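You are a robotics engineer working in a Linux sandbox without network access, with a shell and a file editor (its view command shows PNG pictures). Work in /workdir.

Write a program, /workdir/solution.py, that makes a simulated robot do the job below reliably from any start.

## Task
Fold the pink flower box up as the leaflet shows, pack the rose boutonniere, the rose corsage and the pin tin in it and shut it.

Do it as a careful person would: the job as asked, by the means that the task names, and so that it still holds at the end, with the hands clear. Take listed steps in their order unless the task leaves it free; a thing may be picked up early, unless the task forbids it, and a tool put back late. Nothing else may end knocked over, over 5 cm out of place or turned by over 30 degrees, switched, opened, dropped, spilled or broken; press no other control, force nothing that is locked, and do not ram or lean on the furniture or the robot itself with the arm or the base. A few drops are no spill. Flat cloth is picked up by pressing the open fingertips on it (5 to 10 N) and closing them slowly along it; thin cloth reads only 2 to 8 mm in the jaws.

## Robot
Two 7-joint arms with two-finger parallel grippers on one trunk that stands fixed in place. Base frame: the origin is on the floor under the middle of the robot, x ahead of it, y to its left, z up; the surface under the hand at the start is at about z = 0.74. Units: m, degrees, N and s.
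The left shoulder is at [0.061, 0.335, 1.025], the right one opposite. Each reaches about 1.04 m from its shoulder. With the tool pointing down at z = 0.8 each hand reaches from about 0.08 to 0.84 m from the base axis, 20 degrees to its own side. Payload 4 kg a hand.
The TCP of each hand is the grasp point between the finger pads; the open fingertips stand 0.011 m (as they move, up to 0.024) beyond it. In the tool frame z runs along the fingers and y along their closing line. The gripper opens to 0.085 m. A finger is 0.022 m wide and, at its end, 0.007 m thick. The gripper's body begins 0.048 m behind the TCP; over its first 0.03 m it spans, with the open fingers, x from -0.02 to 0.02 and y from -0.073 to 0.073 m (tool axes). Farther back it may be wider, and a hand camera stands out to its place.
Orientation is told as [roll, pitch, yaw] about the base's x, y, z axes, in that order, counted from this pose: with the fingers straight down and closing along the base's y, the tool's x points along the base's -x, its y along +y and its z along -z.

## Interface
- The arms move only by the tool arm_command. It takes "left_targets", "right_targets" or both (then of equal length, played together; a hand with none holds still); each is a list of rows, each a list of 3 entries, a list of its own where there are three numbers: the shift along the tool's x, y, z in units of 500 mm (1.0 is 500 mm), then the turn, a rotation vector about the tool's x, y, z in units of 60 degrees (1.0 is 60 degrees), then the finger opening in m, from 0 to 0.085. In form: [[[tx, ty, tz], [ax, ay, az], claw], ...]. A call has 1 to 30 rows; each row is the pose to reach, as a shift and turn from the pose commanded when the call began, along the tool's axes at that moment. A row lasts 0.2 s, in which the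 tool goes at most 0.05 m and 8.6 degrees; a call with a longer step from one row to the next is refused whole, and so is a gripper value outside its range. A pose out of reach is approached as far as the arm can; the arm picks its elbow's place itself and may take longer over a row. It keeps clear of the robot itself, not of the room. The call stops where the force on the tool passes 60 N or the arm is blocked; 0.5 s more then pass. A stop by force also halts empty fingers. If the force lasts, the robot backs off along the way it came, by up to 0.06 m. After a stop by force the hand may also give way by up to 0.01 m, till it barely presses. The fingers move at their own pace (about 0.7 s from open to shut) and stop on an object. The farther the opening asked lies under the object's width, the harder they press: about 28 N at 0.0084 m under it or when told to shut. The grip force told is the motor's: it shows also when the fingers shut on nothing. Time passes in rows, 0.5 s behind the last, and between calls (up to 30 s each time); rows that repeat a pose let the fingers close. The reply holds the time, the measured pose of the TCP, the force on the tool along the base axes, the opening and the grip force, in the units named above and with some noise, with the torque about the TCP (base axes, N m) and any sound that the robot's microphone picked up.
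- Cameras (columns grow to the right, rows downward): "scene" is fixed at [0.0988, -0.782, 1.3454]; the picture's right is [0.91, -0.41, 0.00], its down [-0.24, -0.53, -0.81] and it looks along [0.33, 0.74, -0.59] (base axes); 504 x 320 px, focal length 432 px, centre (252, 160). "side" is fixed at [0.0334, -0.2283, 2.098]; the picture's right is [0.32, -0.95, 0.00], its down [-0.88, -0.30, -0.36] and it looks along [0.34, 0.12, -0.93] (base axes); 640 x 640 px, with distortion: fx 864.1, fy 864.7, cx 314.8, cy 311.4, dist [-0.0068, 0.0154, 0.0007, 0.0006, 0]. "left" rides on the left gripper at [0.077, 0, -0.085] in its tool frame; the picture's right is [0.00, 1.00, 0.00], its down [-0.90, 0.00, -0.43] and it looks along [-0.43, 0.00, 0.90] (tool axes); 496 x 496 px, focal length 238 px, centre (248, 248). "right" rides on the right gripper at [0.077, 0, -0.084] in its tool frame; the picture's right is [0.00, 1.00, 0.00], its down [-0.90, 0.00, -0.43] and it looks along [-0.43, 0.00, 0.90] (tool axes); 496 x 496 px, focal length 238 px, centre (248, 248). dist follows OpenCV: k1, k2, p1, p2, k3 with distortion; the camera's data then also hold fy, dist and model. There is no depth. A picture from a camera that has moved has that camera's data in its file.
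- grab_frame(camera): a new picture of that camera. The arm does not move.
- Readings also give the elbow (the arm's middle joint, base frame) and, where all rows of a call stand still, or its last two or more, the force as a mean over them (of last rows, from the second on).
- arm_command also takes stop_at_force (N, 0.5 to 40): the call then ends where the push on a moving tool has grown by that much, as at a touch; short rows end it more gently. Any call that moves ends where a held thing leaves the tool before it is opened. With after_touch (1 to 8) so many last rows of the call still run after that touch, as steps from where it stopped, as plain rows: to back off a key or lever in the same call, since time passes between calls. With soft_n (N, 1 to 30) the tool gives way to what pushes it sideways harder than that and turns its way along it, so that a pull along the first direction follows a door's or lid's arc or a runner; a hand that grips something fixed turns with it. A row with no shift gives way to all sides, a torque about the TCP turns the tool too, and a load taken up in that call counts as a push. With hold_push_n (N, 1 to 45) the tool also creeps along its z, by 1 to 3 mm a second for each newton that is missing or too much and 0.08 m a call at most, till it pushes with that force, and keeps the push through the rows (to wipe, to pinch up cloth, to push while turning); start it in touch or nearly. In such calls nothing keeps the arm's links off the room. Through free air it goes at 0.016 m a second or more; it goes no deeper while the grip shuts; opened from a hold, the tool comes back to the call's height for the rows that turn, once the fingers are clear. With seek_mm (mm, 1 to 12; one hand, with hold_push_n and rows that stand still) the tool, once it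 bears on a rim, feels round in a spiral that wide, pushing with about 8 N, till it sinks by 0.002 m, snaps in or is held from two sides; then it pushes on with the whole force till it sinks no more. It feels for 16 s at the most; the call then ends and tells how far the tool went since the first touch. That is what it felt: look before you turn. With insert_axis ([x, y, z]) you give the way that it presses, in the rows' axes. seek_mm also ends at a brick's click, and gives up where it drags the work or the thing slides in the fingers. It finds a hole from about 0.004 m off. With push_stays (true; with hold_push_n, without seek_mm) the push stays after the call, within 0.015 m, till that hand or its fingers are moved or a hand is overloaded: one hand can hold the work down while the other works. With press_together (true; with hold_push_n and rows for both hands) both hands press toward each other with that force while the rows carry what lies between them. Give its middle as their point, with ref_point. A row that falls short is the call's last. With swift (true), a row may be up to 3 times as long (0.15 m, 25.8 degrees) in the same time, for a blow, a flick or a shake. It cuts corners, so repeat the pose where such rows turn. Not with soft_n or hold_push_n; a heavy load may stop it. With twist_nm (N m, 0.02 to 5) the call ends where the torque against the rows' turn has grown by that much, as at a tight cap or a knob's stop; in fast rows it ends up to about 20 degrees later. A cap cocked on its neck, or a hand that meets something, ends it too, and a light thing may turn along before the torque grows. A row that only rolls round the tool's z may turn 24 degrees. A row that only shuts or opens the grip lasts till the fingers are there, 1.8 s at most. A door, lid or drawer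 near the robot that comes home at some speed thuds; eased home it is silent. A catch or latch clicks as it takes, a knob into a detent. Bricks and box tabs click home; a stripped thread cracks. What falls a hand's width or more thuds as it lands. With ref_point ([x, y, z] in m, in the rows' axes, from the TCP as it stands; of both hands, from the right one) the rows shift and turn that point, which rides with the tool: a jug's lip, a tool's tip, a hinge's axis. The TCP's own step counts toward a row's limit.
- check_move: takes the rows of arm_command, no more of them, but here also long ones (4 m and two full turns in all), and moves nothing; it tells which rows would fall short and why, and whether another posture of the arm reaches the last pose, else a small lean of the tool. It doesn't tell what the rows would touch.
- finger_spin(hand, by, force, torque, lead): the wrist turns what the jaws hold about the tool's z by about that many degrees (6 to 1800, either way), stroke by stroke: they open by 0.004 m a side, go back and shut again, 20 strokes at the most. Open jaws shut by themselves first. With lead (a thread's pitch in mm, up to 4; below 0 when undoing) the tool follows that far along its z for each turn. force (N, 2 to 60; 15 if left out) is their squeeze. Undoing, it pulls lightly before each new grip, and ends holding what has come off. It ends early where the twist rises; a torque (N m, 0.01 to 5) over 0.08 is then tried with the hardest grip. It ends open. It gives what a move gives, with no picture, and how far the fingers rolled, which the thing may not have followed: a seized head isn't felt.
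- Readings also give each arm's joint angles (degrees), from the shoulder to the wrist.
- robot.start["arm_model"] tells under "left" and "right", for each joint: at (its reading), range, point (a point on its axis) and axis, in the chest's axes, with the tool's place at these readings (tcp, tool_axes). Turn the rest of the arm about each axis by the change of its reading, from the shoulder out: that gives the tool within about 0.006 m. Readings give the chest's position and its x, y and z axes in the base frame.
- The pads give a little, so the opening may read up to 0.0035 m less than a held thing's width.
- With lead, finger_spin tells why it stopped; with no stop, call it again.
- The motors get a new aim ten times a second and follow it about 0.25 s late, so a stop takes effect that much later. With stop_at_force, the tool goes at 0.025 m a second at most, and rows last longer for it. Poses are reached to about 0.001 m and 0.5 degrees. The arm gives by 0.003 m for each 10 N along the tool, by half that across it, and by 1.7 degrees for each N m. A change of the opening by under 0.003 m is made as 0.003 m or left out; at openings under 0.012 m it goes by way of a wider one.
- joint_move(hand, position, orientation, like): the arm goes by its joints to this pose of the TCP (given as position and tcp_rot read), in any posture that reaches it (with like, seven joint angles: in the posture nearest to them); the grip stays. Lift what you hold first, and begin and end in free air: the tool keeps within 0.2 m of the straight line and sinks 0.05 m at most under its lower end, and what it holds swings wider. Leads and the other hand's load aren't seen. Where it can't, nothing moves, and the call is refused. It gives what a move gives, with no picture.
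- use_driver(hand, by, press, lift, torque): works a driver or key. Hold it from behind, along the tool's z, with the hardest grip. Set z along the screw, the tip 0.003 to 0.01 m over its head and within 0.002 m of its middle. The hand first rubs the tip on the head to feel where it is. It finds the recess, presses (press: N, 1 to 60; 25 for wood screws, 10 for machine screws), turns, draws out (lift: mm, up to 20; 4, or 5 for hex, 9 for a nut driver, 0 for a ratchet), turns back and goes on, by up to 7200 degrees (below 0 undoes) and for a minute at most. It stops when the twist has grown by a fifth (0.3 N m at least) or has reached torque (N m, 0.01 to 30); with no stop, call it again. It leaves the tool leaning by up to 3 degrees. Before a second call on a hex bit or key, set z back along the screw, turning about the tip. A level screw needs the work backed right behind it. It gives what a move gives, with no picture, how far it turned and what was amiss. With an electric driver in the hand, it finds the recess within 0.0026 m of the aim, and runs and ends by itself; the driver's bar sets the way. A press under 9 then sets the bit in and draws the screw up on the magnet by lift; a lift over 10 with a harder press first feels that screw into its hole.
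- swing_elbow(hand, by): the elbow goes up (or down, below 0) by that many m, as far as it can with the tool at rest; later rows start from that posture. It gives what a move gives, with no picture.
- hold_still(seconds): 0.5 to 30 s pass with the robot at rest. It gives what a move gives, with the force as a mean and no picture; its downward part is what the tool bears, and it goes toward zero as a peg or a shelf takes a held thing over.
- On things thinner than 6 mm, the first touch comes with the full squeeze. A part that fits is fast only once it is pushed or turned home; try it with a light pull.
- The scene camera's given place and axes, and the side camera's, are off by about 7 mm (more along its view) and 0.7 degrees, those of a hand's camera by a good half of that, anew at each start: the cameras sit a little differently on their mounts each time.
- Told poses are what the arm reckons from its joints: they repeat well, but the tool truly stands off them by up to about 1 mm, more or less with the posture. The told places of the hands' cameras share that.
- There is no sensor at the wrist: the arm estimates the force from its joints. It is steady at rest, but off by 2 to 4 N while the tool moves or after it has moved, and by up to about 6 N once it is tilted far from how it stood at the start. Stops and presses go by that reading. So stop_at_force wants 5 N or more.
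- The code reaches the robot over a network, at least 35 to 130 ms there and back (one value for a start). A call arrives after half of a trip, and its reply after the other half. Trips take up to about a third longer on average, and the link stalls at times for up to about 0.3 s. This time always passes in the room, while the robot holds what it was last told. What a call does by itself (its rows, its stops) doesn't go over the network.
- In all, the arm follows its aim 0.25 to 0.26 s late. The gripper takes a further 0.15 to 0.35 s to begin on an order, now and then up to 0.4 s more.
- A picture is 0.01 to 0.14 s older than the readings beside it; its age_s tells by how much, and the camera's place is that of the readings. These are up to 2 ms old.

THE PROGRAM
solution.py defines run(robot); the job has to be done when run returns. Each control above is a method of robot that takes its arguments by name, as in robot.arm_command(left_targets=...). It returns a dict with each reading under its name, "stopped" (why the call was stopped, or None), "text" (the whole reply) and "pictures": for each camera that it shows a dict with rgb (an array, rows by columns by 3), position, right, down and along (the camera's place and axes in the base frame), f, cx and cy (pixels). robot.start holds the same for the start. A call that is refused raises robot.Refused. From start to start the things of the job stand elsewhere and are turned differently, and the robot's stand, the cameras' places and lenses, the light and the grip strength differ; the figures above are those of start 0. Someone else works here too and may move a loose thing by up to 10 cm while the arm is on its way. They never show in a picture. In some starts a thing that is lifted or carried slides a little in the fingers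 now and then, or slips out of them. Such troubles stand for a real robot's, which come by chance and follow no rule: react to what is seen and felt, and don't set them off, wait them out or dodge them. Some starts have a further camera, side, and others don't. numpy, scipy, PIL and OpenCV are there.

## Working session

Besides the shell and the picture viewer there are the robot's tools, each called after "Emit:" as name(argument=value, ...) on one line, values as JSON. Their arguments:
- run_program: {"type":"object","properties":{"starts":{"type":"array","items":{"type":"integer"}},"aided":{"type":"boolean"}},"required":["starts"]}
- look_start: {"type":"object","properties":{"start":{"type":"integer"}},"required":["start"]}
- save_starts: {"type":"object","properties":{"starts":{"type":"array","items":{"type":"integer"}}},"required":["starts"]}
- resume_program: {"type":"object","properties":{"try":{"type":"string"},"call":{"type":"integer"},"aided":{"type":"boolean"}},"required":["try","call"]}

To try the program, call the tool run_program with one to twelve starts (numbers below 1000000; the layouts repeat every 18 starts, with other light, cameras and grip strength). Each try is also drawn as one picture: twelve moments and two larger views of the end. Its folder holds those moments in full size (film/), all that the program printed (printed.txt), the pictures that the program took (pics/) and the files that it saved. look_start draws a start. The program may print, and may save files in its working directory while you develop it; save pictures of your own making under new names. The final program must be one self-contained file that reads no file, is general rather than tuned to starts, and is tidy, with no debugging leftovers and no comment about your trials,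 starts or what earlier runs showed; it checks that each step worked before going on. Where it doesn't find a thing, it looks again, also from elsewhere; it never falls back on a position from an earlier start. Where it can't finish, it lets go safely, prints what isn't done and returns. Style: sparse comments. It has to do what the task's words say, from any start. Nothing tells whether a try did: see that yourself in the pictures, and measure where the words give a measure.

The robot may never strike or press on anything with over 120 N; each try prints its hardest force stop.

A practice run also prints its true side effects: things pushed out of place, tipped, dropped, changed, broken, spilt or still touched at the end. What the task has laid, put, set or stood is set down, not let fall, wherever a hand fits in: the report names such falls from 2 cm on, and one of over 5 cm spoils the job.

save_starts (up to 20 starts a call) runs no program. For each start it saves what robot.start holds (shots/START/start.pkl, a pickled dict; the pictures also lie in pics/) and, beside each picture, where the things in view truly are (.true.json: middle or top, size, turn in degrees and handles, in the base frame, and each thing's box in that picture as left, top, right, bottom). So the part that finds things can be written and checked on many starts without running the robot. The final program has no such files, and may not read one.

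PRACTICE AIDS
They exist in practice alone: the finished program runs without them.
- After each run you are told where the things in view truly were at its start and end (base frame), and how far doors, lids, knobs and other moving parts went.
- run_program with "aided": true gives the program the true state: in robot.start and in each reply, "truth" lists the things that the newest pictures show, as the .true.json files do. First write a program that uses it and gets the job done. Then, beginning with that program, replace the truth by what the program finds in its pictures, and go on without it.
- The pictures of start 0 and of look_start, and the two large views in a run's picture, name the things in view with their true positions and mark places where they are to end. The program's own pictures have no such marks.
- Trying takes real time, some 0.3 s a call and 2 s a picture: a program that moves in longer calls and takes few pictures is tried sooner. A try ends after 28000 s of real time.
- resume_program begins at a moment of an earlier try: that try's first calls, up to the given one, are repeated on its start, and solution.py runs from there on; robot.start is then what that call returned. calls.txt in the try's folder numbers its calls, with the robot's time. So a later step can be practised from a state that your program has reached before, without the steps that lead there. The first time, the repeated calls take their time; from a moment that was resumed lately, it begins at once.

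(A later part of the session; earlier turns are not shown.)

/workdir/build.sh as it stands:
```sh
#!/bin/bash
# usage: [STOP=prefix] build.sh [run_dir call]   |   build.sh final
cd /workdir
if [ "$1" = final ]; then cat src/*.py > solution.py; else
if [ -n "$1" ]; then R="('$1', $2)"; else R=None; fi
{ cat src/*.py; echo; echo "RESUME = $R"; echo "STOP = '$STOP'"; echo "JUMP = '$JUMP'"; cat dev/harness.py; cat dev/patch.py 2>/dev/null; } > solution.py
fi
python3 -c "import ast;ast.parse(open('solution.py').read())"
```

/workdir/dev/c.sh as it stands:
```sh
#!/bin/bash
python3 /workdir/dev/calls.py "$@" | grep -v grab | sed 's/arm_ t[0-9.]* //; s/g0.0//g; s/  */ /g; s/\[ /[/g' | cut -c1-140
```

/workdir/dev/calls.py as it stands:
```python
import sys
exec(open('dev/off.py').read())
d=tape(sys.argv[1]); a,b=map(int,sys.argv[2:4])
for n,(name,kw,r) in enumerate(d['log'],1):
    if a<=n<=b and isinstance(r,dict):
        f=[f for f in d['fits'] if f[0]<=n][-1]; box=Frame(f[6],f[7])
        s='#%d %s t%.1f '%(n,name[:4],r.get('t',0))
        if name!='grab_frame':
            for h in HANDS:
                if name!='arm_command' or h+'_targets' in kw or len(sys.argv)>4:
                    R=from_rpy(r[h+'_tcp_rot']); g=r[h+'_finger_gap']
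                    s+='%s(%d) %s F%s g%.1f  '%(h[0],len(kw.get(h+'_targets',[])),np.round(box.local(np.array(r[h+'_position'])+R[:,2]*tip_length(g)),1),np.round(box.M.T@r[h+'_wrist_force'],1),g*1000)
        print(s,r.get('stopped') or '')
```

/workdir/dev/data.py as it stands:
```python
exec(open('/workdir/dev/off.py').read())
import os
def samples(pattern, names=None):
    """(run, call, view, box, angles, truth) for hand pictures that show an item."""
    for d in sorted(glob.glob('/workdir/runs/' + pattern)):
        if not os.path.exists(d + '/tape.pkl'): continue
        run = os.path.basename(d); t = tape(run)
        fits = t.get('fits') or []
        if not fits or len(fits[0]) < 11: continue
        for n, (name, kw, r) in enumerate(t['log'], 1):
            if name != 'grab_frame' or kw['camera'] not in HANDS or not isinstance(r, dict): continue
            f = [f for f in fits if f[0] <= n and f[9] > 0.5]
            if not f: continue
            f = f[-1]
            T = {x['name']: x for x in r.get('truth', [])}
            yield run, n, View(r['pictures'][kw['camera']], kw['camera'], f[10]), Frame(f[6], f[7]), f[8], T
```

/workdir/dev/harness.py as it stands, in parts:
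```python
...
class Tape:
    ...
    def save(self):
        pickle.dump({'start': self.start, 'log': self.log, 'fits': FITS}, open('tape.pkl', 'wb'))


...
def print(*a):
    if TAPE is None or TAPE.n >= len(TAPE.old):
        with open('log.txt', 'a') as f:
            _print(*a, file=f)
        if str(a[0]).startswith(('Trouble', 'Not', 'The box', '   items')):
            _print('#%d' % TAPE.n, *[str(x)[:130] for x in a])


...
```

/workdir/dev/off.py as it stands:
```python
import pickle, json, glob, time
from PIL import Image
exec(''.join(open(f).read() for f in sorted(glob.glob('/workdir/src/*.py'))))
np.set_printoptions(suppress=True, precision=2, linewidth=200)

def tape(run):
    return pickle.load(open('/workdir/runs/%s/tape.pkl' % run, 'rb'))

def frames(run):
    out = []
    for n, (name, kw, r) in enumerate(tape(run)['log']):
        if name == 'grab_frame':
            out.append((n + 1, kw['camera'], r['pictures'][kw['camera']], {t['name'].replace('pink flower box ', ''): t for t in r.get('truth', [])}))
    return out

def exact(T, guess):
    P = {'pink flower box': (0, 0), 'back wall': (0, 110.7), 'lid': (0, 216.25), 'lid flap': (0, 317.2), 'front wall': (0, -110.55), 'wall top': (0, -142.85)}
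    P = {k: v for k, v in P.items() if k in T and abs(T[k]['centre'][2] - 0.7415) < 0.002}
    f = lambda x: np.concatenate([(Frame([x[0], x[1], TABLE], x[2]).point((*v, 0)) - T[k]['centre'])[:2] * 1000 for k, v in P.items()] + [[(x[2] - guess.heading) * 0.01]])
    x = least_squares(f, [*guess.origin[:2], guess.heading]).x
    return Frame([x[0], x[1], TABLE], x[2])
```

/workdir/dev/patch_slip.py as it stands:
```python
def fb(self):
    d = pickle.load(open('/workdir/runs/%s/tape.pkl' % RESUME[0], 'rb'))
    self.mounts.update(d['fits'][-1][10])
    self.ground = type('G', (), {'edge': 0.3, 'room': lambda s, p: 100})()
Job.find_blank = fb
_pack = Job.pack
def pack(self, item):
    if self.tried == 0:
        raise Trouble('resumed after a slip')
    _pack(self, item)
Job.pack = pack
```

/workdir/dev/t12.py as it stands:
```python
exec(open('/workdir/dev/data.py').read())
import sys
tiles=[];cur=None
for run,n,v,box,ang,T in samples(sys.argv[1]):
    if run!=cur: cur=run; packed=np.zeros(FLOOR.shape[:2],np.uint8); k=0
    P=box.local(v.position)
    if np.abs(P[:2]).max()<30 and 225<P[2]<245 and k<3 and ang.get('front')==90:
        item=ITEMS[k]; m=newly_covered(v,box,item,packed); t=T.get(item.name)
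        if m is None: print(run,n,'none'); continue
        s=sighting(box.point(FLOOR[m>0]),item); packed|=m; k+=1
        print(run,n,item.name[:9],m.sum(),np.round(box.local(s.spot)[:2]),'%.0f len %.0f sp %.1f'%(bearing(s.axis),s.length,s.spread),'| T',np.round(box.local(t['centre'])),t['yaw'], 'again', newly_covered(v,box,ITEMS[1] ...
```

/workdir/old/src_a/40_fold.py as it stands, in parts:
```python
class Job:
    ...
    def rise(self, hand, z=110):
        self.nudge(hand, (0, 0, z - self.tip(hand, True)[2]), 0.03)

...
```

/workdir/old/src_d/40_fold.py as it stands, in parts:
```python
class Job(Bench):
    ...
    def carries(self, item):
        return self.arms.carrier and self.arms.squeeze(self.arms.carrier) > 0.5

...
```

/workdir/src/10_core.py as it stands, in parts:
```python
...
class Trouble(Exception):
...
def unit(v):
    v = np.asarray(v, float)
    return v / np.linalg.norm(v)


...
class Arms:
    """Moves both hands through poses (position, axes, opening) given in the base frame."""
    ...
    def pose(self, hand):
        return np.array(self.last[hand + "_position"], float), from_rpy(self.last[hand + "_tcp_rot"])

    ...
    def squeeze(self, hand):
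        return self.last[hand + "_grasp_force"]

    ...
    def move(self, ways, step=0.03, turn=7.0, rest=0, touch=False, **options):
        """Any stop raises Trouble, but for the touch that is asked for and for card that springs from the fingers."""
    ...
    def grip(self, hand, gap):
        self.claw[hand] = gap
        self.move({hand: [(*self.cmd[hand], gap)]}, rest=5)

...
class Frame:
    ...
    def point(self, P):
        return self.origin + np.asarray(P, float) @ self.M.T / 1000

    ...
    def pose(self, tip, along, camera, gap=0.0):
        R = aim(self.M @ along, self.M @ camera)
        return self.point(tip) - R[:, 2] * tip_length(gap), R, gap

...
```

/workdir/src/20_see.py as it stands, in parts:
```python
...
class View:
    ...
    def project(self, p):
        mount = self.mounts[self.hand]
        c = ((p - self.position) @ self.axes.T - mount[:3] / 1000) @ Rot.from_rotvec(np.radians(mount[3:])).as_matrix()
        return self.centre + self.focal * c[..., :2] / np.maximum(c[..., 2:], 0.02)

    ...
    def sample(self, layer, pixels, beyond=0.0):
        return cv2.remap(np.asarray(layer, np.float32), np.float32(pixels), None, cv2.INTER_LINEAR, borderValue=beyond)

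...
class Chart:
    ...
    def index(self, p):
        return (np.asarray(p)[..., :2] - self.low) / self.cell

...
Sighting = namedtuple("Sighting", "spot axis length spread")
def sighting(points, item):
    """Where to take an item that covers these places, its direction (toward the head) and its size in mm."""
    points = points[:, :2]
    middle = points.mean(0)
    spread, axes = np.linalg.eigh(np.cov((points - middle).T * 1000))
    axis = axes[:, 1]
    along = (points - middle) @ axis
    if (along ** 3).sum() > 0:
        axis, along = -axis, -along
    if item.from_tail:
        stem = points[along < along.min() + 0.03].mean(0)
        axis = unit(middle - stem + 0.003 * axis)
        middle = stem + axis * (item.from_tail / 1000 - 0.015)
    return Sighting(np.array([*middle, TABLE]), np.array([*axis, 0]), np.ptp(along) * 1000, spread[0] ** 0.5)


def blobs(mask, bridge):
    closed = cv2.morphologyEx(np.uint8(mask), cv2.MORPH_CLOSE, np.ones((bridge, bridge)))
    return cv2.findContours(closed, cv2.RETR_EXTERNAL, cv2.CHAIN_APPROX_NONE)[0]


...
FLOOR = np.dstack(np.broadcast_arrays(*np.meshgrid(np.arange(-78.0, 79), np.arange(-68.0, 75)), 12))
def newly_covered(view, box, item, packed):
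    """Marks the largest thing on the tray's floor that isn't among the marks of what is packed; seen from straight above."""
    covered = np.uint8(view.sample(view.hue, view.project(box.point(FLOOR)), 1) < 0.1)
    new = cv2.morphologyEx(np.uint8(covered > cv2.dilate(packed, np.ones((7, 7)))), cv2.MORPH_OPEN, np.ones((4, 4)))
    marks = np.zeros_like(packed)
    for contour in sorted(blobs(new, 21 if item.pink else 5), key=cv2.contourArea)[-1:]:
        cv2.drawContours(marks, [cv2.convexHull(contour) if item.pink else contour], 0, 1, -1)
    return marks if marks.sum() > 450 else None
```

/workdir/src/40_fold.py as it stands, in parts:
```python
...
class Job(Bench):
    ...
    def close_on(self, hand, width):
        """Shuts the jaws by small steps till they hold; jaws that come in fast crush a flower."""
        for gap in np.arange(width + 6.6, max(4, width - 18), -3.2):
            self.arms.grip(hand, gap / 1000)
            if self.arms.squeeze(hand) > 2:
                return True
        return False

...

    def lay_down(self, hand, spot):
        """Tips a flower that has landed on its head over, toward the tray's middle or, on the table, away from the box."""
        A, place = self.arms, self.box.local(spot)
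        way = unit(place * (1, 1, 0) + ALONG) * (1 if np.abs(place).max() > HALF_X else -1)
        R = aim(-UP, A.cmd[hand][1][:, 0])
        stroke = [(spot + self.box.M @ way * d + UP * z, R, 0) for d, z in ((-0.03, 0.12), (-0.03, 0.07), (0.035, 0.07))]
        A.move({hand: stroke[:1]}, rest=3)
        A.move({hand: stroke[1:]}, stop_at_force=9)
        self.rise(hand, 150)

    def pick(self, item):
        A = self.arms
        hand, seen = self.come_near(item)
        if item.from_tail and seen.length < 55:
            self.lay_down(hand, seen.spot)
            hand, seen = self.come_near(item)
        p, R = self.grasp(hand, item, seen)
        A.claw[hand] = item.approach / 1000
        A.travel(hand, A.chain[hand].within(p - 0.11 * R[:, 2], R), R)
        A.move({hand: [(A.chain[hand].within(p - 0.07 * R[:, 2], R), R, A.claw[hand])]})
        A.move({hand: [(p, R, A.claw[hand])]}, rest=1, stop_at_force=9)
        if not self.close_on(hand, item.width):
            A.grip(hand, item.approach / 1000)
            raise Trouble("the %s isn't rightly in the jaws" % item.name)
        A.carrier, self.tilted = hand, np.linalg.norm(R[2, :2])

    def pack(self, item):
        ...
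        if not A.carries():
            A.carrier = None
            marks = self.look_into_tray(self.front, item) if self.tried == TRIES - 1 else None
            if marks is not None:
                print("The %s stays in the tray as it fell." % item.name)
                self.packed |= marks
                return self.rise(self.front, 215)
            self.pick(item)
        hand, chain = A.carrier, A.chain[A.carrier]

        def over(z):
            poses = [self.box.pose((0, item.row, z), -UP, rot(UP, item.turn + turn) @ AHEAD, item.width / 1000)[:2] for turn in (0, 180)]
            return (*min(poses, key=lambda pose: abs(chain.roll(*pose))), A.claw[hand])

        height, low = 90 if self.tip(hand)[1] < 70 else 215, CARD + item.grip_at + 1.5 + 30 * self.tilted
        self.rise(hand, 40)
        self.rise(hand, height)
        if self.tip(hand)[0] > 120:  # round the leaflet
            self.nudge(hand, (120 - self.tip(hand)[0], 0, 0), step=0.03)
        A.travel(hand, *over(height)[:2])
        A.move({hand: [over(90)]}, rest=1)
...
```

Emit:
resume_program(try="034_start17", call=426, aided=true)

```text
start 17: the program ran to its end; ended at 835 s after 2 calls; force stops 0; side effects: boutonniere was dropped, not set down; rose boutonniere was let fall 17 cm into its place; picture: runs/055_start17/film.png
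truly, at the start (base frame, m): pink flower box middle [0.61, 0.078, 0.741], turned -174.0 degrees; rose boutonniere middle [0.724, -0.297, 0.753], turned -3.0 degrees; pink flower box inside top [0.61, 0.077, 0.743], turned -174.0 degrees; rose corsage middle [0.718, 0.47, 0.755], turned -47.0 degrees; pin tin middle [0.8, -0.382, 0.75], turned 141.0 degrees; pink flower box right lid wing middle [0.528, -0.151, 0.741], turned to 0.0 degrees (shut 90.0, open 0.0); pink flower box lid middle [0.632, -0.137, 0.741], turned to 0.0 degrees (shut 90.0, open 0.0); pink flower box lid flap middle [0.642, -0.237, 0.741], turned to 0.0 degrees (shut 90.0, open 0.0); pink flower box right back ear middle [0.506, -0.041, 0.741], turned to 0.0 degrees (shut 90.0, open 0.0); pink flower box back wall middle [0.621, -0.032, 0.741], turned to -0.0 degrees (shut 90.0, open 0.0); pink flower box right front ear middle [0.484, 0.174, 0.741], turned to -0.0 degrees (shut 90.0, open 0.0); pink flower box left lid wing middle [0.736, -0.13, 0.741], turned to 0.0 degrees (shut 90.0, open 0.0); pink flower box right side middle [0.495, 0.066, 0.741], turned to -0.0 degrees (shut 90.0, open 0.0); pink flower box front wall middle [0.598, 0.189, 0.741], turned to -0.0 degrees (shut 90.0, open 0.0); pink flower box wall top middle [0.595, 0.221, 0.741], turned to -0.0 degrees (shut 90.0, open 0.0); pink flower box inner wall middle [0.592, 0.252, 0.741], turned to -0.0 degrees (shut 90.0, open 0.0)
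truly, at the end (base frame, m): pink flower box middle [0.502, 0.057, 0.741], turned -179.0 degrees; rose boutonniere middle [0.496, 0.05, 0.756], turned 83.0 degrees; pink flower box inside top [0.502, 0.055, 0.743], turned -179.0 degrees; rose corsage middle [0.718, 0.47, 0.755], turned -47.0 degrees; pin tin middle [0.8, -0.382, 0.75], turned 141.0 degrees; pink flower box wall top middle [0.5, 0.135, 0.8], turned to 80.9 degrees (shut 90.0, open 0.0); pink flower box left side middle [0.589, 0.059, 0.771], turned to 88.7 degrees (shut 90.0, open 0.0); pink flower box inner wall middle [0.5, 0.132, 0.772], turned to 98.3 degrees (shut 90.0, open 0.0); pink flower box front wall middle [0.5, 0.139, 0.771], turned to 89.6 degrees (shut 90.0, open 0.0); pink flower box left back ear middle [0.561, -0.023, 0.771], turned to 84.8 degrees (shut 90.0, open 0.0); pink flower box right side middle [0.415, 0.055, 0.771], turned to 88.7 degrees (shut 90.0, open 0.0); pink flower box right back ear middle [0.446, -0.025, 0.771], turned to 84.8 degrees (shut 90.0, open 0.0); pink flower box lid middle [0.506, -0.129, 0.827], turned to -0.0 degrees (shut 90.0, open 0.0); pink flower box back wall middle [0.504, -0.047, 0.76], turned to 39.2 degrees (shut 90.0, open 0.0); pink flower box lid flap middle [0.507, -0.183, 0.899], turned to 63.0 degrees (shut 90.0, open 0.0); pink flower box right lid wing middle [0.401, -0.134, 0.829], turned to 0.2 degrees (shut 90.0, open 0.0)
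truly, parts that move: pink flower box right lid wing turns from 90 (shut) to 0 (open) degrees: 0 at the start, 0 to 0.2 on the way, 0.2 at the end; pink flower box lid turns from 90 (shut) to 0 (open) degrees: 0 at the start, 0 to 0 on the way, -0 at the end; pink flower box lid flap turns from 90 (shut) to 0 (open) degrees: 0 at the start, 0 to 63 on the way, 63 at the end; pink flower box right back ear turns from 90 (shut) to 0 (open) degrees: 0 at the start, 0 to 84.8 on the way, 84.8 at the end; pink flower box back wall turns from 90 (shut) to 0 (open) degrees: -0 at the start, -0 to 39.2 on the way, 39.2 at the end; pink flower box right front ear turns from 90 (shut) to 0 (open) degrees: -0 at the start, -0 to -0 on the way, -0 at the end; pink flower box left lid wing turns from 90 (shut) to 0 (open) degrees: 0 at the start, 0 to 86.2 on the way, 86.2 at the end; pink flower box right side turns from 90 (shut) to 0 (open) degrees: -0 at the start, -0 to 88.7 on the way, 88.7 at the end
```

```bash
cd /workdir; python3 - <<'E'
s=open('src/20_see.py').read()
a=s.index('    spread, axes = np.linalg.eigh(np.cov((points - middle).T * 1000))'); b=s.index('def blobs(')
s=s[:a]+'''    offsets = points - middle
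    spread, axes = np.linalg.eigh(np.cov(offsets.T * 1000))
    axis = -unit((offsets ** 2).sum(1) @ offsets) if item.from_tail else axes[:, 1]
    along = offsets @ axis
    if item.from_tail:
        stem = points[along < along.min() + 0.03].mean(0)
        axis = unit(middle - stem + 0.003 * axis)
        middle = stem + axis * (item.from_tail / 1000 - 0.015)
    return Sighting(np.array([*middle, TABLE]), np.array([*axis, 0]), np.ptp(along) * 1000, spread[0] ** 0.5)


'''+s[b:]
open('src/20_see.py','w').write(s)
s=open('src/40_fold.py').read()
a=s.index('    def lay_down('); b=s.index('    def pick(')
s=s[:a]+'''    def lay_down(self, hand, seen):
        """Tips a flower that has landed on its head over, the way that its stem leans."""
        A, camera = self.arms, np.cross(seen.axis, UP)
        R = aim(-UP, camera * np.sign(camera @ A.cmd[hand][1][:, 0]))
        A.travel(hand, seen.spot + 0.025 * seen.axis + 0.13 * UP, R)
        A.move({hand: [(seen.spot + d * seen.axis + 0.063 * UP, R, 0) for d in (0.025, -0.015)]}, touch=True, stop_at_force=6)
        self.rise(hand, 150)

'''+s[b:]
s=s.replace("self.lay_down(hand, seen.spot)","self.lay_down(hand, seen)")
s=s.replace('''        hand, chain = A.carrier, A.chain[A.carrier]

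''','''        hand, chain = A.carrier, A.chain[A.carrier]
        x, y, _ = FLOOR[self.packed > 0].T
        row = min([item.row] + [each.row for each in ITEMS], key=lambda row: np.sum((abs(x) < 30) & (abs(y - row) < 15)) // 300)

''').replace("self.box.pose((0, item.row, z)","self.box.pose((0, row, z)")
open('src/40_fold.py','w').write(s)
E
cat > dev/patch.py <<'E'
DROPS = {'rose boutonniere': ['tray', 'table', 'tray'], 'rose corsage': ['table', 'tray'], 'pin tin': ['table', 'tray']}
_pack, _locate, _travel = Job.pack, Job.locate, Arms.travel
NOW = []
def pack(self, item):
    NOW[:] = [self, item]
    _pack(self, item)
def drop(where):
    if NOW and NOW[0].arms.carries() and DROPS[NOW[1].name][:1] == [where]:
        A = NOW[0].arms
        DROPS[NOW[1].name].pop(0)
        A.grip(A.carrier, A.gap(A.carrier) + 0.005)
        raise Trouble('test drop over the ' + where)
def locate(self, views):
    drop('tray')
    _locate(self, views)
def travel(self, *a):
    drop('table')
    _travel(self, *a)
Job.pack, Job.locate, Arms.travel = pack, locate, travel
TRIES = 7
E
cp dev/patch.py dev/patch_drop.py; JUMP="packing the rose b" STOP="packing the pin" ./build.sh 047_start0 336
```

```text
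(no output)
```

Emit:
resume_program(try="047_start0", call=336, aided=true)

```text
start 0: the program ran to its end; ended at 1185 s after 366 calls; force stops 0; side effects: boutonniere was dropped, not set down; corsage was dropped, not set down; pin tin was dropped, not set down; rose boutonniere was let fall 9 cm into its place; rose corsage was let fall 7 cm into its place; pin tin was let fall 6 cm into its place; picture: runs/056_start0/film.png
truly, at the start (base frame, m): pink flower box middle [0.463, -0.114, 0.741], turned -14.0 degrees; rose boutonniere middle [0.449, -0.391, 0.753], turned 7.0 degrees; pink flower box inside top [0.464, -0.113, 0.743], turned -14.0 degrees; rose corsage middle [0.588, 0.284, 0.755], turned 21.0 degrees; pin tin middle [0.357, -0.377, 0.75], turned -62.0 degrees; pink flower box left lid wing middle [0.414, 0.124, 0.741], turned to 0.0 degrees (shut 90.0, open 0.0); pink flower box lid middle [0.515, 0.096, 0.741], turned to 0.0 degrees (shut 90.0, open 0.0); pink flower box left back ear middle [0.377, 0.018, 0.741], turned to 0.0 degrees (shut 90.0, open 0.0); pink flower box back wall middle [0.49, -0.007, 0.741], turned to -0.0 degrees (shut 90.0, open 0.0); pink flower box lid flap middle [0.539, 0.194, 0.741], turned to 0.0 degrees (shut 90.0, open 0.0); pink flower box right lid wing middle [0.617, 0.074, 0.741], turned to 0.0 degrees (shut 90.0, open 0.0); pink flower box inner wall middle [0.421, -0.284, 0.741], turned to -0.0 degrees (shut 90.0, open 0.0); pink flower box wall top middle [0.429, -0.253, 0.741], turned to -0.0 degrees (shut 90.0, open 0.0); pink flower box right back ear middle [0.601, -0.037, 0.741], turned to 0.0 degrees (shut 90.0, open 0.0); pink flower box front wall middle [0.437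, -0.222, 0.741], turned to -0.0 degrees (shut 90.0, open 0.0); pink flower box left side middle [0.351, -0.086, 0.741], turned to -0.0 degrees (shut 90.0, open 0.0)
truly, at the end (base frame, m): pink flower box middle [0.448, -0.068, 0.741], turned -1.0 degrees; rose boutonniere middle [0.454, -0.062, 0.757], turned -1.0 degrees; pink flower box inside top [0.448, -0.066, 0.743], turned -1.0 degrees; rose corsage middle [0.446, -0.104, 0.758], turned -179.0 degrees; pin tin middle [0.447, -0.021, 0.755], turned -49.0 degrees; pink flower box wall top middle [0.447, -0.146, 0.8], turned to 81.0 degrees (shut 90.0, open 0.0); pink flower box inner wall middle [0.447, -0.143, 0.772], turned to 98.2 degrees (shut 90.0, open 0.0); pink flower box front wall middle [0.447, -0.15, 0.771], turned to 89.6 degrees (shut 90.0, open 0.0); pink flower box left front ear middle [0.39, -0.146, 0.771], turned to 89.6 degrees (shut 90.0, open 0.0); pink flower box left side middle [0.361, -0.067, 0.771], turned to 89.9 degrees (shut 90.0, open 0.0); pink flower box right side middle [0.534, -0.069, 0.771], turned to 89.6 degrees (shut 90.0, open 0.0); pink flower box lid flap middle [0.45, 0.176, 0.895], turned to 62.0 degrees (shut 90.0, open 0.0); pink flower box left back ear middle [0.391, 0.013, 0.771], turned to 86.0 degrees (shut 90.0, open 0.0); pink flower box right back ear middle [0.506, 0.012, 0.771], turned to 85.6 degrees (shut 90.0, open 0.0); pink flower box back wall middle [0.449, 0.037, 0.76], turned to 38.2 degrees (shut 90.0, open 0.0); pink flower box left lid wing middle [0.366, 0.11, 0.844], turned to 86.1 degrees (shut 90.0, open 0.0)
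truly, parts that move: pink flower box left lid wing turns from 90 (shut) to 0 (open) degrees: 0 at the start, 0 to 146.4 on the way, 86.1 at the end; pink flower box lid turns from 90 (shut) to 0 (open) degrees: 0 at the start, -0.5 to 0.9 on the way, -0.4 at the end; pink flower box left back ear turns from 90 (shut) to 0 (open) degrees: 0 at the start, 0 to 86.1 on the way, 86 at the end; pink flower box back wall turns from 90 (shut) to 0 (open) degrees: -0 at the start, -0.1 to 50.9 on the way, 38.2 at the end; pink flower box lid flap turns from 90 (shut) to 0 (open) degrees: 0 at the start, 0 to 109.9 on the way, 62 at the end; pink flower box right lid wing turns from 90 (shut) to 0 (open) degrees: 0 at the start, 0 to 144.3 on the way, 84.9 at the end; pink flower box inner wall turns from 90 (shut) to 0 (open) degrees: -0 at the start, -0 to 108.9 on the way, 98.2 at the end; pink flower box wall top turns from 90 (shut) to 0 (open) degrees: -0 at the start, -0 to 98.3 on the way, 81 at the end
TAPE MISMATCH at 9 arm_command arm_command of 336
#356 Trouble in packing the rose boutonniere: test drop over the tray
#374 Trouble in packing the rose boutonniere: test drop over the table
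#395 Trouble in packing the rose boutonniere: test drop over the tray
#414 Trouble in packing the rose boutonniere: the rose boutonniere has slipped out
#425 Trouble in packing the rose boutonniere: stopped in row 4 (right hand): the force on the tool changed by as much as was asked; the
#450    items bout [ 4.  1. 16.] t3 cors [136. 354.  15.] t0 in [ -85. -310.   10.] t0
#470 Trouble in packing the rose corsage: the rose corsage isn't rightly in the jaws
#497 Trouble in packing the rose corsage: test drop over the table
#526 Trouble in packing the rose corsage: test drop over the tray
#541 Trouble in packing the rose corsage: stopped in row 2 (right hand): the held thing left the tool; the commanded pose is now the me
#563 Trouble in packing the rose corsage: the rose corsage has slipped out
#590    items bout [ 8.  6. 16.] t3 cors [  0. -36.  18.] t0 in [ -85. -310.   10.] t0
#612 Trouble in packing the pin tin: test drop over the table
#642 Trouble in packing the pin tin: stopped in row 7 (right hand): the held thing left the tool; the commanded pose is now the measure
#675 Trouble in packing the pin tin: test drop over the tray
#702    items bout [ 8.  6. 17.] t3 cors [  0. -36.  18.] t0 in [ 0. 47. 15.] t5
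```

```bash
cd /workdir; grep -v fit2 runs/056_start0/log.txt | cut -c1-150 | sed 's/array//; s/  */ /g'; dev/c.sh 056_start0 456 470 all | cut -c1-75
```

```text
#336 t=611 packing the rose boutonniere
 #340 spot right [ 0.431 -0.394] 8 l65 | T ([0.449, -0.391, 0.753], 7.0, 3)
 #343 spot right [ 0.432 -0.394] 8 l65 | T ([0.449, -0.391, 0.753], 7.0, 3)
Trouble in packing the rose boutonniere: test drop over the tray
 #364 tray 1861 [5. 2.] 2 l72 | T (([19., 2., 16.]), 1.0, 3)
Trouble in packing the rose boutonniere: test drop over the table
 #382 tray 1848 [-2. 6.] 5 l69 | T (([ 9., 7., 16.]), 4.0, 3)
Trouble in packing the rose boutonniere: test drop over the tray
 #403 tray 1796 [0. 2.] 1 l65 | T (([ 4., 2., 16.]), -1.0, 3)
 #412 fit1 0.91 [ 0.446 -0.068] 89.1 back=38 w-=91 w+=88 flap=64 | T bw=38 fw=90 iw=98 lbe=86 lfe=90 ls=90 rbe=86 rfe=90 rs=90 wt=81 | off [ 2.3 -0.4
 #414 stopped in row 3 (right hand): the force on the tool changed by as much as was asked; the commanded pose now lies on the row's line, as far alo
Trouble in packing the rose boutonniere: the rose boutonniere has slipped out
 #422 tray 1806 [-1. 2.] 2 l66 | T (([ 5., 3., 16.]), 1.0, 3)
 #425 stopped in row 4 (right hand): the force on the tool changed by as much as was asked; the commanded pose now lies on the row's line, as far alo
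Trouble in packing the rose boutonniere: stopped in row 4 (right hand): the force on the tool changed by as much as was asked; the commanded pose now 
 #434 tray 1810 [-2. 2.] 2 l66 | T (([ 3., 3., 16.]), 1.0, 3)
 #443 fit1 0.94 [ 0.446 -0.068] 89.1 back=38 w-=90 w+=88 flap=64 | T bw=38 fw=90 iw=98 lbe=86 lfe=90 ls=90 rbe=86 rfe=90 rs=90 wt=81 | off [ 2. -0.3
 #445 stopped in row 3 (right hand): the force on the tool changed by as much as was asked; the commanded pose now lies on the row's line, as far alo
 #449 tray 1818 [-4. 1.] 2 l68 | T (([ 4., 1., 16.]), 1.0, 3)
 items bout [ 4. 1. 16.] t3 cors [136. 354. 15.] t0 in [ -85. -310. 10.] t0
#450 t=781 packing the rose corsage
 #455 spot left [0.587 0.283] -162 l51 | T ([0.588, 0.284, 0.755], 21.0, 0)
 #458 spot left [0.587 0.284] -163 l51 | T ([0.588, 0.284, 0.755], 21.0, 0)
Trouble in packing the rose corsage: the rose corsage isn't rightly in the jaws
 #479 tray False | T (([110., 414., 15.]), 22.0, 0)
 #483 spot left [0.563 0.345] -162 l52 | T ([0.563, 0.345, 0.755], 22.0, 0)
 #486 spot left [0.563 0.346] -161 l51 | T ([0.563, 0.345, 0.755], 22.0, 0)
 #497 heard: thud
Trouble in packing the rose corsage: test drop over the table
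 #505 tray False | T (([109., 413., 15.]), 25.0, 0)
 #510 spot left [0.561 0.343] -159 l51 | T ([0.561, 0.344, 0.755], 25.0, 0)
 #513 spot left [0.561 0.344] -158 l50 | T ([0.561, 0.344, 0.755], 25.0, 0)
Trouble in packing the rose corsage: test drop over the tray
 #534 tray 3332 [ -0. -42.] -172 l82 | T (([ 2., -40., 18.]), -173.0, 0)
 #541 stopped in row 2 (right hand): the held thing left the tool; the commanded pose is now the measured one
Trouble in packing the rose corsage: stopped in row 2 (right hand): the held thing left the tool; the commanded pose is now the measured one
 #550 tray 3653 [ 0. -44.] -177 l82 | T (([ 0., -41., 18.]), -174.0, 0)
 #561 fit1 0.89 [ 0.446 -0.068] 89.1 back=38 w-=90 w+=88 flap=64 | T bw=38 fw=90 iw=98 lbe=86 lfe=90 ls=90 rbe=86 rfe=90 rs=90 wt=81 | off [1.8 0. ] 
Trouble in packing the rose corsage: the rose corsage has slipped out
 #571 tray 3665 [ 1. -44.] -177 l81 | T (([ 0., -42., 18.]), -174.0, 0)
 #583 fit1 0.90 [ 0.446 -0.068] 89.1 back=38 w-=91 w+=88 flap=64 | T bw=38 fw=90 iw=98 lbe=86 lfe=90 ls=90 rbe=86 rfe=90 rs=90 wt=81 | off [1.9 0.2] 
 #589 tray 2919 [ -1. -35.] 176 l78 | T (([ 0., -36., 18.]), -178.0, 0)
 items bout [ 8. 6. 16.] t3 cors [ 0. -36. 18.] t0 in [ -85. -310. 10.] t0
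#590 t=1022 packing the pin tin
 #599 spot right [ 0.355 -0.377] 162 l52 | T ([0.357, -0.377, 0.75], -62.0, 0)
 #602 spot right [ 0.356 -0.376] 96 l51 | T ([0.357, -0.377, 0.75], -62.0, 0)
 #612 heard: thud
Trouble in packing the pin tin: test drop over the table
 #620 tray False | T (([ -86., -311., 10.]), -63.0, 0)
 #629 spot right [ 0.353 -0.378] 120 l52 | T ([0.356, -0.378, 0.75], -63.0, 0)
 #632 spot right [ 0.355 -0.377] 91 l51 | T ([0.356, -0.378, 0.75], -63.0, 0)
 #642 stopped in row 7 (right hand): the held thing left the tool; the commanded pose is now the measured one
Trouble in packing the pin tin: stopped in row 7 (right hand): the held thing left the tool; the commanded pose is now the measured one
 #650 tray False | T (([ -42., -263., 10.]), -52.0, 0)
 #659 spot right [ 0.398 -0.33 ] 108 l52 | T ([0.4, -0.33, 0.75], -52.0, 0)
 #662 spot right [ 0.401 -0.332] 61 l51 | T ([0.4, -0.33, 0.75], -52.0, 0)
Trouble in packing the pin tin: test drop over the tray
 #683 tray 1940 [-1. 52.] 155 l50 | T (([-1., 50., 13.]), -50.0, 0)
 #695 fit1 0.90 [ 0.446 -0.071] 89.1 back=37 w-=90 w+=87 flap=64 | T bw=38 fw=90 iw=98 lbe=86 llw=86 ls=90 rbe=86 rlw=85 rs=90 wt=81 | off [2.2 2.9] 
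 #701 tray 1962 [ 1. 50.] -146 l50 | T (([ 0., 47., 15.]), -49.0, 5)
 items bout [ 8. 6. 17.] t3 cors [ 0. -36. 18.] t0 in [ 0. 47. 15.] t5
#456 l(12) [135.3 353.3 222.7] F[0.1 -0.4 0.9] r(0) [-13.5 -319.8 356.4] F[
#457 l(5) [125.6 381.1 113.1] F[0.1 -0.4 1.4] r(0) [-13.5 -319.8 356.4] F[0
#459 l(2) [136.2 353.7 121.8] F[0.2 0.1 1. ] g71.9 r(0) [-13.5 -319.8 356.4
#460 l(2) [135.6 353.8 82.1] F[-0.4 -1.1 0.7] g71.9 r(0) [-13.6 -319.9 356.
#461 l(4) [135.3 353.9 11.4] F[0.6 0.1 0.9] g71.6 r(0) [-13.5 -319.8 356.4]
#462 l(6) [135.3 353.9 7.7] F[0.6 0. 0.9] g57.7 r(0) [-13.5 -319.8 356.3] F
#463 l(6) [135.4 353.9 6.9] F[0.6 0. 0.9] g53.6 r(0) [-13.5 -319.8 356.4] F
#464 l(6) [135.4 353.9 6.2] F[0.6 0.1 0.9] g50.8 r(0) [-13.5 -319.8 356.4] 
#465 l(6) [135.4 354. 5.7] F[0.6 0. 0.9] g47.6 r(0) [-13.5 -319.8 356.4] F[
#466 l(6) [135.4 353.9 5.3] F[0.6 0. 0.8] g44.7 r(0) [-13.5 -319.8 356.4] F
#467 l(6) [135.4 353.9 4.7] F[0.6 0.1 0.9] g41.5 r(0) [-13.5 -319.8 356.4] 
#468 l(6) [135.4 353.9 4.2] F[0.5 0. 0.9] g37.7 r(0) [-13.5 -319.8 356.4] F
#469 l(6) [135.4 353.9 3.9] F[0.7 0.1 0.9] g34.8 r(0) [-13.5 -319.8 356.3] 
#470 l(6) [135.4 353.9 11.8] F[0.5 0.1 0.9] g72.8 r(0) [-13.5 -319.8 356.4]
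```

```bash
cd /workdir; cat > dev/t13.py <<'E'
exec(open('/workdir/dev/data.py').read())
import sys
want=list(map(int,sys.argv[2:])); tiles=[]
for run,n,v,box,ang,T in samples(sys.argv[1]):
    if n in want:
        px=v.project(box.point(FLOOR))
        rgb=np.dstack([v.sample(v.rgb[...,j],px) for j in range(3)]); hue=v.sample(v.hue,px)
        h=np.clip((hue+0.1)/0.4*255,0,255)
        tiles.append(np.vstack([rgb,np.dstack([h]*3),np.dstack([(hue<0.1)*255]*3)]))
        print(n,np.median(hue), hue[70,40:80:4])
Image.fromarray(cv2.resize(np.hstack(tiles).clip(0,255).astype(np.uint8),None,fx=1.5,fy=1.5)).save('/tmp/b.png')
E
python3 dev/t13.py 056_start0 364 403 534 550 701; dev/c.sh 056_start0 535 541 all | cut -c30-110;  dev/c.sh 056_start0 635 642 all | cut -c40-130
```

```text
364 0.41369128 [0.39 0.39 0.39 0.41 0.4  0.1  0.06 0.05 0.02 0.01]
403 0.4159727 [ 0.4   0.17  0.1   0.09  0.05  0.03  0.01 -0.   -0.01 -0.01]
534 0.41779077 [ 0.4   0.36  0.11  0.08  0.04  0.02  0.01 -0.   -0.01 -0.01]
550 0.41597083 [ 0.39  0.33  0.1   0.06  0.04  0.02  0.   -0.01 -0.   -0.01]
701 0.41645297 [0.4  0.4  0.41 0.39 0.39 0.4  0.38 0.36 0.35 0.35]
 F[0.5 -0.3 0. ] g53.6 r(16) [-1.4 -31.5 122.9] F[0.4 -0.6 1.5] g72.8 
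 F[0.4 -0.7 -0.4] g53.6 r(2) [-1.3 -35.5 83.9] F[1.7 -0.5 1.6] g72.8 
 F[0.3 -0.7 -0.3] g53.6 r(4) [0. -42.4 14.1] F[0.7 -0.9 1.6] g72.8 
 F[0.2 -0.8 -0.4] g53.6 r(6) [0.1 -42.9 10.8] F[-0.4 0.2 1.7] g57.7 
 F[0.3 -0.8 -0.4] g53.6 r(6) [0.2 -42.7 10.6] F[0.2 0.2 2.4] g53.9 
 F[0.3 -0.9 -0.3] g53.6 r(6) [0.5 -43. 10.6] F[1. 0.4 2.8] g51.9 
 F[0.4 -1. -0.6] g53.6 r(2) [0.2 -42.8 39.6] F[0.6 0.8 0.9] g51.3 stopped in row 
.7 1.2] r(4) [-87. -308.4 10.5] F[0.4 -1.2 1.5] g72.5 
.6 1.3] r(6) [-86.8 -308.4 6.1] F[0.5 -1. 1.7] g56.3 
.7 1.3] r(6) [-86.8 -308.4 5.5] F[0.5 -1.1 1.4] g53.6 
.7 1.2] r(6) [-86.8 -308.4 4.9] F[0.6 -1.1 1.5] g50.5 
.6 1.3] r(6) [-86.9 -308.4 5. ] F[0.1 -1.3 1.6] g49.6 
5 0.8] r(2) [-87.3 -308.3 40.6] F[1.1 -1.2 0. ] g49.6 
.3 0.9] r(2) [-87.1 -308.6 90. ] F[0.4 -0.4 -1.8] g49.6 
4 0.9] r(23) [-30. -233.4 89.6] F[-0.2 -1.6 0.8] g46.7 stopped in row 7 (right hand): the h
```

View /tmp/b.png

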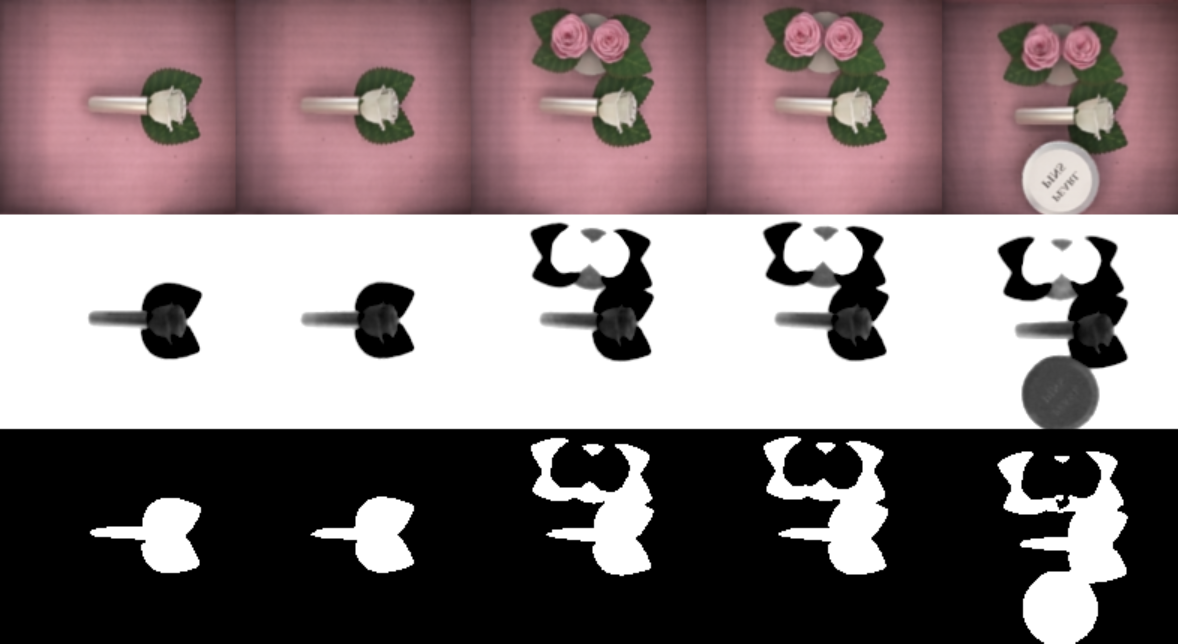

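```bash
cd /workdir; cat > dev/grips.py <<'E'
exec(open('/workdir/dev/off.py').read())
import sys
for run in sys.argv[1:]:
    t=tape(run); L=open('/workdir/runs/%s/log.txt'%run).read().split('\n')
    first=min(int(l.split()[0][1:]) for l in L if l.startswith('#') and 'packing' in l)
    print('==',run)
    for h in HANDS:
        cur=[]
        for n,(name,kw,r) in enumerate(t['log'],1):
            if n<first or name!='arm_command' or not isinstance(r,dict) or not kw.get(h+'_targets'): continue
            c=kw[h+'_targets'][-1][2]*1000; f=r[h+'_grasp_force']; g=r[h+'_finger_gap']*1000
            if c>1 and (f>0.5 or cur):
                cur.append((n,c,g,f,r['stopped']))
                if f<=0.5:
                    print(h[0],'#%d'%cur[0][0],'cmd %.1f'%cur[-2][1],' '.join('%.1f/%.1f%s'%(g,f,'!' if s and 'held' in s else '') for _,_,g,f,s in cur)); cur=[]
E
python3 dev/grips.py 056_start0 047_start17 047_start0 047_start15 047_start22 047_start14
```

```text
== 056_start0
l #493 cmd 44.4 56.8/0.7 47.3/5.9 46.7/4.5 46.7/5.0 51.9/0.0
l #520 cmd 47.6 48.4/2.1 48.4/2.5 48.4/1.7 48.1/1.4 48.1/1.0 53.6/0.0
r #350 cmd 8.5 10.7/5.9 10.7/6.1 10.7/6.2 10.7/6.1 10.7/5.8 15.9/0.2
r #371 cmd 8.5 10.7/5.0 10.7/5.3 10.7/5.0 15.9/0.1
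r #389 cmd 8.5 10.7/4.7 10.7/3.8 10.7/5.2 10.7/4.7 10.7/4.4 16.5/0.1
r #407 cmd 18.1 19.1/2.4 18.3/0.1
r #438 cmd 18.1 17.1/2.2 19.1/0.1
r #445 cmd 18.1 16.5/0.9 21.5/0.1
r #539 cmd 50.8 53.9/0.9 51.9/2.7 51.3/0.1!
r #556 cmd 50.8 51.3/2.3 50.5/0.2
r #576 cmd 47.6 54.5/0.9 51.3/1.9 49.3/3.9 48.4/1.4 48.4/2.0 48.4/1.8 48.4/1.6 48.4/2.2 48.4/1.5 60.9/0.0
r #609 cmd 47.0 49.6/16.3 49.6/16.4 49.6/16.0 54.5/0.1
r #639 cmd 47.0 49.6/16.4 49.6/16.6 49.6/16.4 46.7/0.0!
r #669 cmd 47.0 49.6/17.8 49.6/16.8 49.6/17.3 49.6/17.4 49.6/17.5 55.1/0.1
r #690 cmd 47.0 49.6/16.6 49.6/16.3 49.6/16.7 49.6/16.6 49.6/16.5 49.6/17.2 49.6/17.1 60.0/0.0
== 047_start17
l #498 cmd 50.8 56.1/1.3 54.0/1.4 52.8/3.2 51.3/0.0!
l #521 cmd 47.6 51.3/1.8 49.5/3.2 49.2/3.4 49.2/3.3 49.2/3.1 49.2/2.8 49.2/3.2 49.2/3.1 49.2/2.5 60.9/0.1
r #472 cmd 8.5 10.8/4.1 10.8/4.6 10.8/4.5 10.8/4.6 10.8/4.4 10.8/4.5 10.8/4.4 10.8/4.4 21.3/0.1
r #551 cmd 47.0 50.1/3.3 50.1/3.7 50.1/3.4 50.1/3.6 50.1/3.6 50.1/2.7 50.1/3.6 50.1/3.6 60.0/0.0
== 047_start0
l #376 cmd 54.0 54.8/0.6 50.8/0.1
l #378 cmd 47.6 49.6/3.6 49.6/3.3 49.6/2.8 49.6/2.7 49.3/1.9 49.3/2.7 49.3/1.8 49.3/2.6 60.9/0.0
r #350 cmd 8.5 10.7/6.5 10.7/6.9 10.7/6.6 10.7/6.1 10.7/6.3 10.7/6.3 10.7/6.3 21.2/0.0
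r #411 cmd 47.0 49.6/17.1 49.6/16.5 49.6/17.2 49.6/16.5 49.6/16.2 49.6/16.6 49.6/16.5 60.3/0.1
== 047_start15
l #386 cmd 47.6 52.2/1.1 51.1/0.7 49.2/5.6 48.8/3.2 48.8/3.3 48.8/3.2 48.8/3.5 48.8/2.6 48.8/3.5 48.8/3.3 61.1/0.0
r #360 cmd 8.5 10.7/7.1 10.7/7.4 10.7/8.1 10.7/7.4 10.7/6.6 10.7/7.4 10.7/7.9 21.8/0.0
r #417 cmd 47.0 49.6/17.6 49.6/17.6 49.6/17.3 49.6/18.0 49.6/17.6 49.6/18.2 49.6/17.6 60.3/0.1
== 047_start22
l #373 cmd 47.6 51.2/0.8 49.1/3.6 49.1/3.3 49.1/3.8 49.1/3.7 48.8/3.7 48.8/3.0 48.8/3.5 49.1/3.7 60.4/0.0
r #346 cmd 8.5 10.9/6.5 10.9/6.5 10.9/6.9 10.9/6.0 10.9/7.2 10.9/6.8 10.9/6.0 21.3/0.1
r #407 cmd 47.0 49.6/18.3 49.6/18.1 49.6/17.7 49.6/18.3 49.6/18.3 49.6/17.8 49.6/17.7 60.0/0.1
== 047_start14
l #379 cmd 47.6 53.1/0.8 51.2/1.9 46.7/15.3! 46.7/15.3 46.7/15.1 46.7/14.9 46.7/15.0 46.7/15.1 46.7/14.7 46.7/15.5 60.5/0.1
r #353 cmd 8.5 10.9/7.7 10.9/8.2 10.9/7.8 10.9/7.2 10.9/8.0 10.9/7.8 10.9/7.7 22.1/0.0
r #410 cmd 47.0 49.6/3.4 49.6/3.3 49.6/3.8 49.6/3.0 49.6/3.3 49.6/3.6 49.6/3.1 49.6/2.8 60.0/0.0
```

```bash
cd /workdir; python3 - <<'E'
s=open('src/20_see.py').read()
s=s.replace('''    covered = np.uint8(view.sample(view.hue, view.project(box.point(FLOOR)), 1) < 0.1)
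''','''    hue = view.sample(view.hue, view.project(box.point(FLOOR)), 1)
    covered = np.uint8(hue < 0.5 * np.percentile(hue, 70))
''')
open('src/20_see.py','w').write(s)
E
python3 dev/t12.py '047*' | cut -c1-110 | head -8
cat > dev/patch.py <<'E'
def close_on(self, hand, width):
    for gap in np.arange(width + 6.6, 40, -3.2):
        self.arms.grip(hand, gap / 1000)
        print('   items cmd %.1f gap %.1f F %.1f' % (gap, self.arms.gap(hand) * 1000, self.arms.squeeze(hand)))
    return True
Job.close_on = close_on
E
JUMP="packing the rose c" STOP="packing the rose c" ./build.sh 047_start15 373
```

```text
047_start0 362 rose bout 2020 [1. 3.] -1 len 73 sp 12.8 | T [17.  2. 16.] -1.0 again False
047_start0 391 rose cors 3600 [ -4. -40.] -174 len 83 sp 13.3 | T [ -1. -39.  18.] 7.0 again False
047_start0 423 pin tin 2042 [ 1. 51.] 174 len 51 sp 12.5 | T [ 0. 50. 13.] 87.0 again False
047_start14 365 rose bout 2062 [2. 3.] -1 len 74 sp 12.8 | T [18.  2. 16.] -1.0 again False
047_start14 394 rose cors 3277 [ -1. -37.] 177 len 83 sp 11.7 | T [ -1. -39.  18.] 2.0 again False
047_start14 423 pin tin 2091 [ 1. 51.] 173 len 52 sp 12.7 | T [-1. 50. 13.] 5.0 again False
047_start15 372 rose bout 2063 [2. 3.] -3 len 74 sp 12.7 | T [17.  2. 16.] -3.0 again False
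047_start15 401 rose cors 3869 [ -1. -43.] -180 len 82 sp 14.1 | T [ -1. -41.  18.] 5.0 again False
```

Emit:
resume_program(try="047_start15", call=373, aided=true)

```text
start 15: the program ran to its end; ended at 714 s after 30 calls; force stops 0; side effects: none; picture: runs/057_start15/film.png
truly, at the start (base frame, m): pink flower box middle [0.567, -0.056, 0.741], turned 18.0 degrees; rose boutonniere middle [0.558, -0.303, 0.753], turned -5.0 degrees; pink flower box inside top [0.567, -0.054, 0.743], turned 18.0 degrees; rose corsage middle [0.78, 0.219, 0.755], turned 145.0 degrees; pin tin middle [0.452, -0.349, 0.75], turned 57.0 degrees; pink flower box lid middle [0.499, 0.15, 0.741], turned to 0.0 degrees (shut 90.0, open 0.0); pink flower box right lid wing middle [0.598, 0.185, 0.741], turned to 0.0 degrees (shut 90.0, open 0.0); pink flower box lid flap middle [0.468, 0.245, 0.741], turned to 0.0 degrees (shut 90.0, open 0.0); pink flower box back wall middle [0.532, 0.049, 0.741], turned to -0.0 degrees (shut 90.0, open 0.0); pink flower box left lid wing middle [0.399, 0.12, 0.741], turned to 0.0 degrees (shut 90.0, open 0.0); pink flower box right back ear middle [0.643, 0.082, 0.741], turned to 0.0 degrees (shut 90.0, open 0.0); pink flower box left back ear middle [0.424, 0.01, 0.741], turned to 0.0 degrees (shut 90.0, open 0.0); pink flower box left front ear middle [0.491, -0.194, 0.741], turned to -0.0 degrees (shut 90.0, open 0.0); pink flower box inner wall middle [0.622, -0.222, 0.741], turned to -0.0 degrees (shut 90.0, open 0.0); pink flower box wall top middle [0.612, -0.192, 0.741], turned to -0.0 degrees (shut 90.0, open 0.0); pink flower box right side middle [0.677, -0.02, 0.741], turned to -0.0 degrees (shut 90.0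, open 0.0)
truly, at the end (base frame, m): pink flower box middle [0.452, -0.064, 0.741], turned -2.0 degrees; rose boutonniere middle [0.47, -0.063, 0.756], turned -3.0 degrees; pink flower box inside top [0.452, -0.062, 0.743], turned -2.0 degrees; rose corsage middle [0.449, -0.105, 0.758], turned 4.0 degrees; pin tin middle [0.452, -0.349, 0.75], turned 57.0 degrees; pink flower box right lid wing middle [0.543, 0.107, 0.846], turned to 85.3 degrees (shut 90.0, open 0.0); pink flower box left lid wing middle [0.375, 0.114, 0.846], turned to 84.9 degrees (shut 90.0, open 0.0); pink flower box lid middle [0.459, 0.122, 0.827], turned to 0.0 degrees (shut 90.0, open 0.0); pink flower box lid flap middle [0.462, 0.176, 0.899], turned to 62.9 degrees (shut 90.0, open 0.0); pink flower box right back ear middle [0.513, 0.014, 0.771], turned to 85.2 degrees (shut 90.0, open 0.0); pink flower box left back ear middle [0.398, 0.019, 0.771], turned to 86.0 degrees (shut 90.0, open 0.0); pink flower box back wall middle [0.456, 0.04, 0.76], turned to 39.2 degrees (shut 90.0, open 0.0); pink flower box wall top middle [0.449, -0.142, 0.8], turned to 81.4 degrees (shut 90.0, open 0.0); pink flower box right side middle [0.539, -0.067, 0.771], turned to 89.1 degrees (shut 90.0, open 0.0); pink flower box left side middle [0.365, -0.06, 0.771], turned to 89.7 degrees (shut 90.0, open 0.0); pink flower box inner wall middle [0.449, -0.139, 0.772], turned to 97.9 degrees (shut 90.0, open 0.0)
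truly, parts that move: pink flower box lid turns from 90 (shut) to 0 (open) degrees: 0 at the start, -0.4 to 0.8 on the way, 0 at the end; pink flower box right lid wing turns from 90 (shut) to 0 (open) degrees: 0 at the start, 0 to 145 on the way, 85.3 at the end; pink flower box lid flap turns from 90 (shut) to 0 (open) degrees: 0 at the start, 0 to 110.6 on the way, 62.9 at the end; pink flower box back wall turns from 90 (shut) to 0 (open) degrees: -0 at the start, -0 to 49.9 on the way, 39.2 at the end; pink flower box left lid wing turns from 90 (shut) to 0 (open) degrees: 0 at the start, 0 to 144.3 on the way, 84.9 at the end; pink flower box right back ear turns from 90 (shut) to 0 (open) degrees: 0 at the start, -63.5 to 143.4 on the way, 85.2 at the end; pink flower box left back ear turns from 90 (shut) to 0 (open) degrees: 0 at the start, -73.7 to 145.7 on the way, 86 at the end; pink flower box left front ear turns from 90 (shut) to 0 (open) degrees: -0 at the start, -73.8 to 143.2 on the way, 89.6 at the end
TAPE MISMATCH at 9 arm_command arm_command of 373
#385    items cmd 57.2 gap 57.3 F 0.0
#386    items cmd 54.0 gap 54.8 F 0.5
#387    items cmd 50.8 gap 50.7 F 1.5
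#388    items cmd 47.6 gap 49.6 F 4.2
#389    items cmd 44.4 gap 47.7 F 9.5
#390    items cmd 41.2 gap 46.2 F 16.3
#403    items bout [18.  2. 16.] t3 cors [ -1. -40.  18.] t0 in [  13. -284.   10.] t0
```

```bash
cd /workdir; python3 - <<'E'
s=open('src/40_fold.py').read()
s=s.replace("            if self.arms.squeeze(hand) > 2:\n","            if self.arms.squeeze(hand) > (4 if gap < width - 2 else 8):\n")
open('src/40_fold.py','w').write(s)
E
cp dev/patch_slip.py dev/patch.py; JUMP="packing the rose b" STOP="packing the rose b" ./build.sh 034_start17 426
```

```text
(no output)
```

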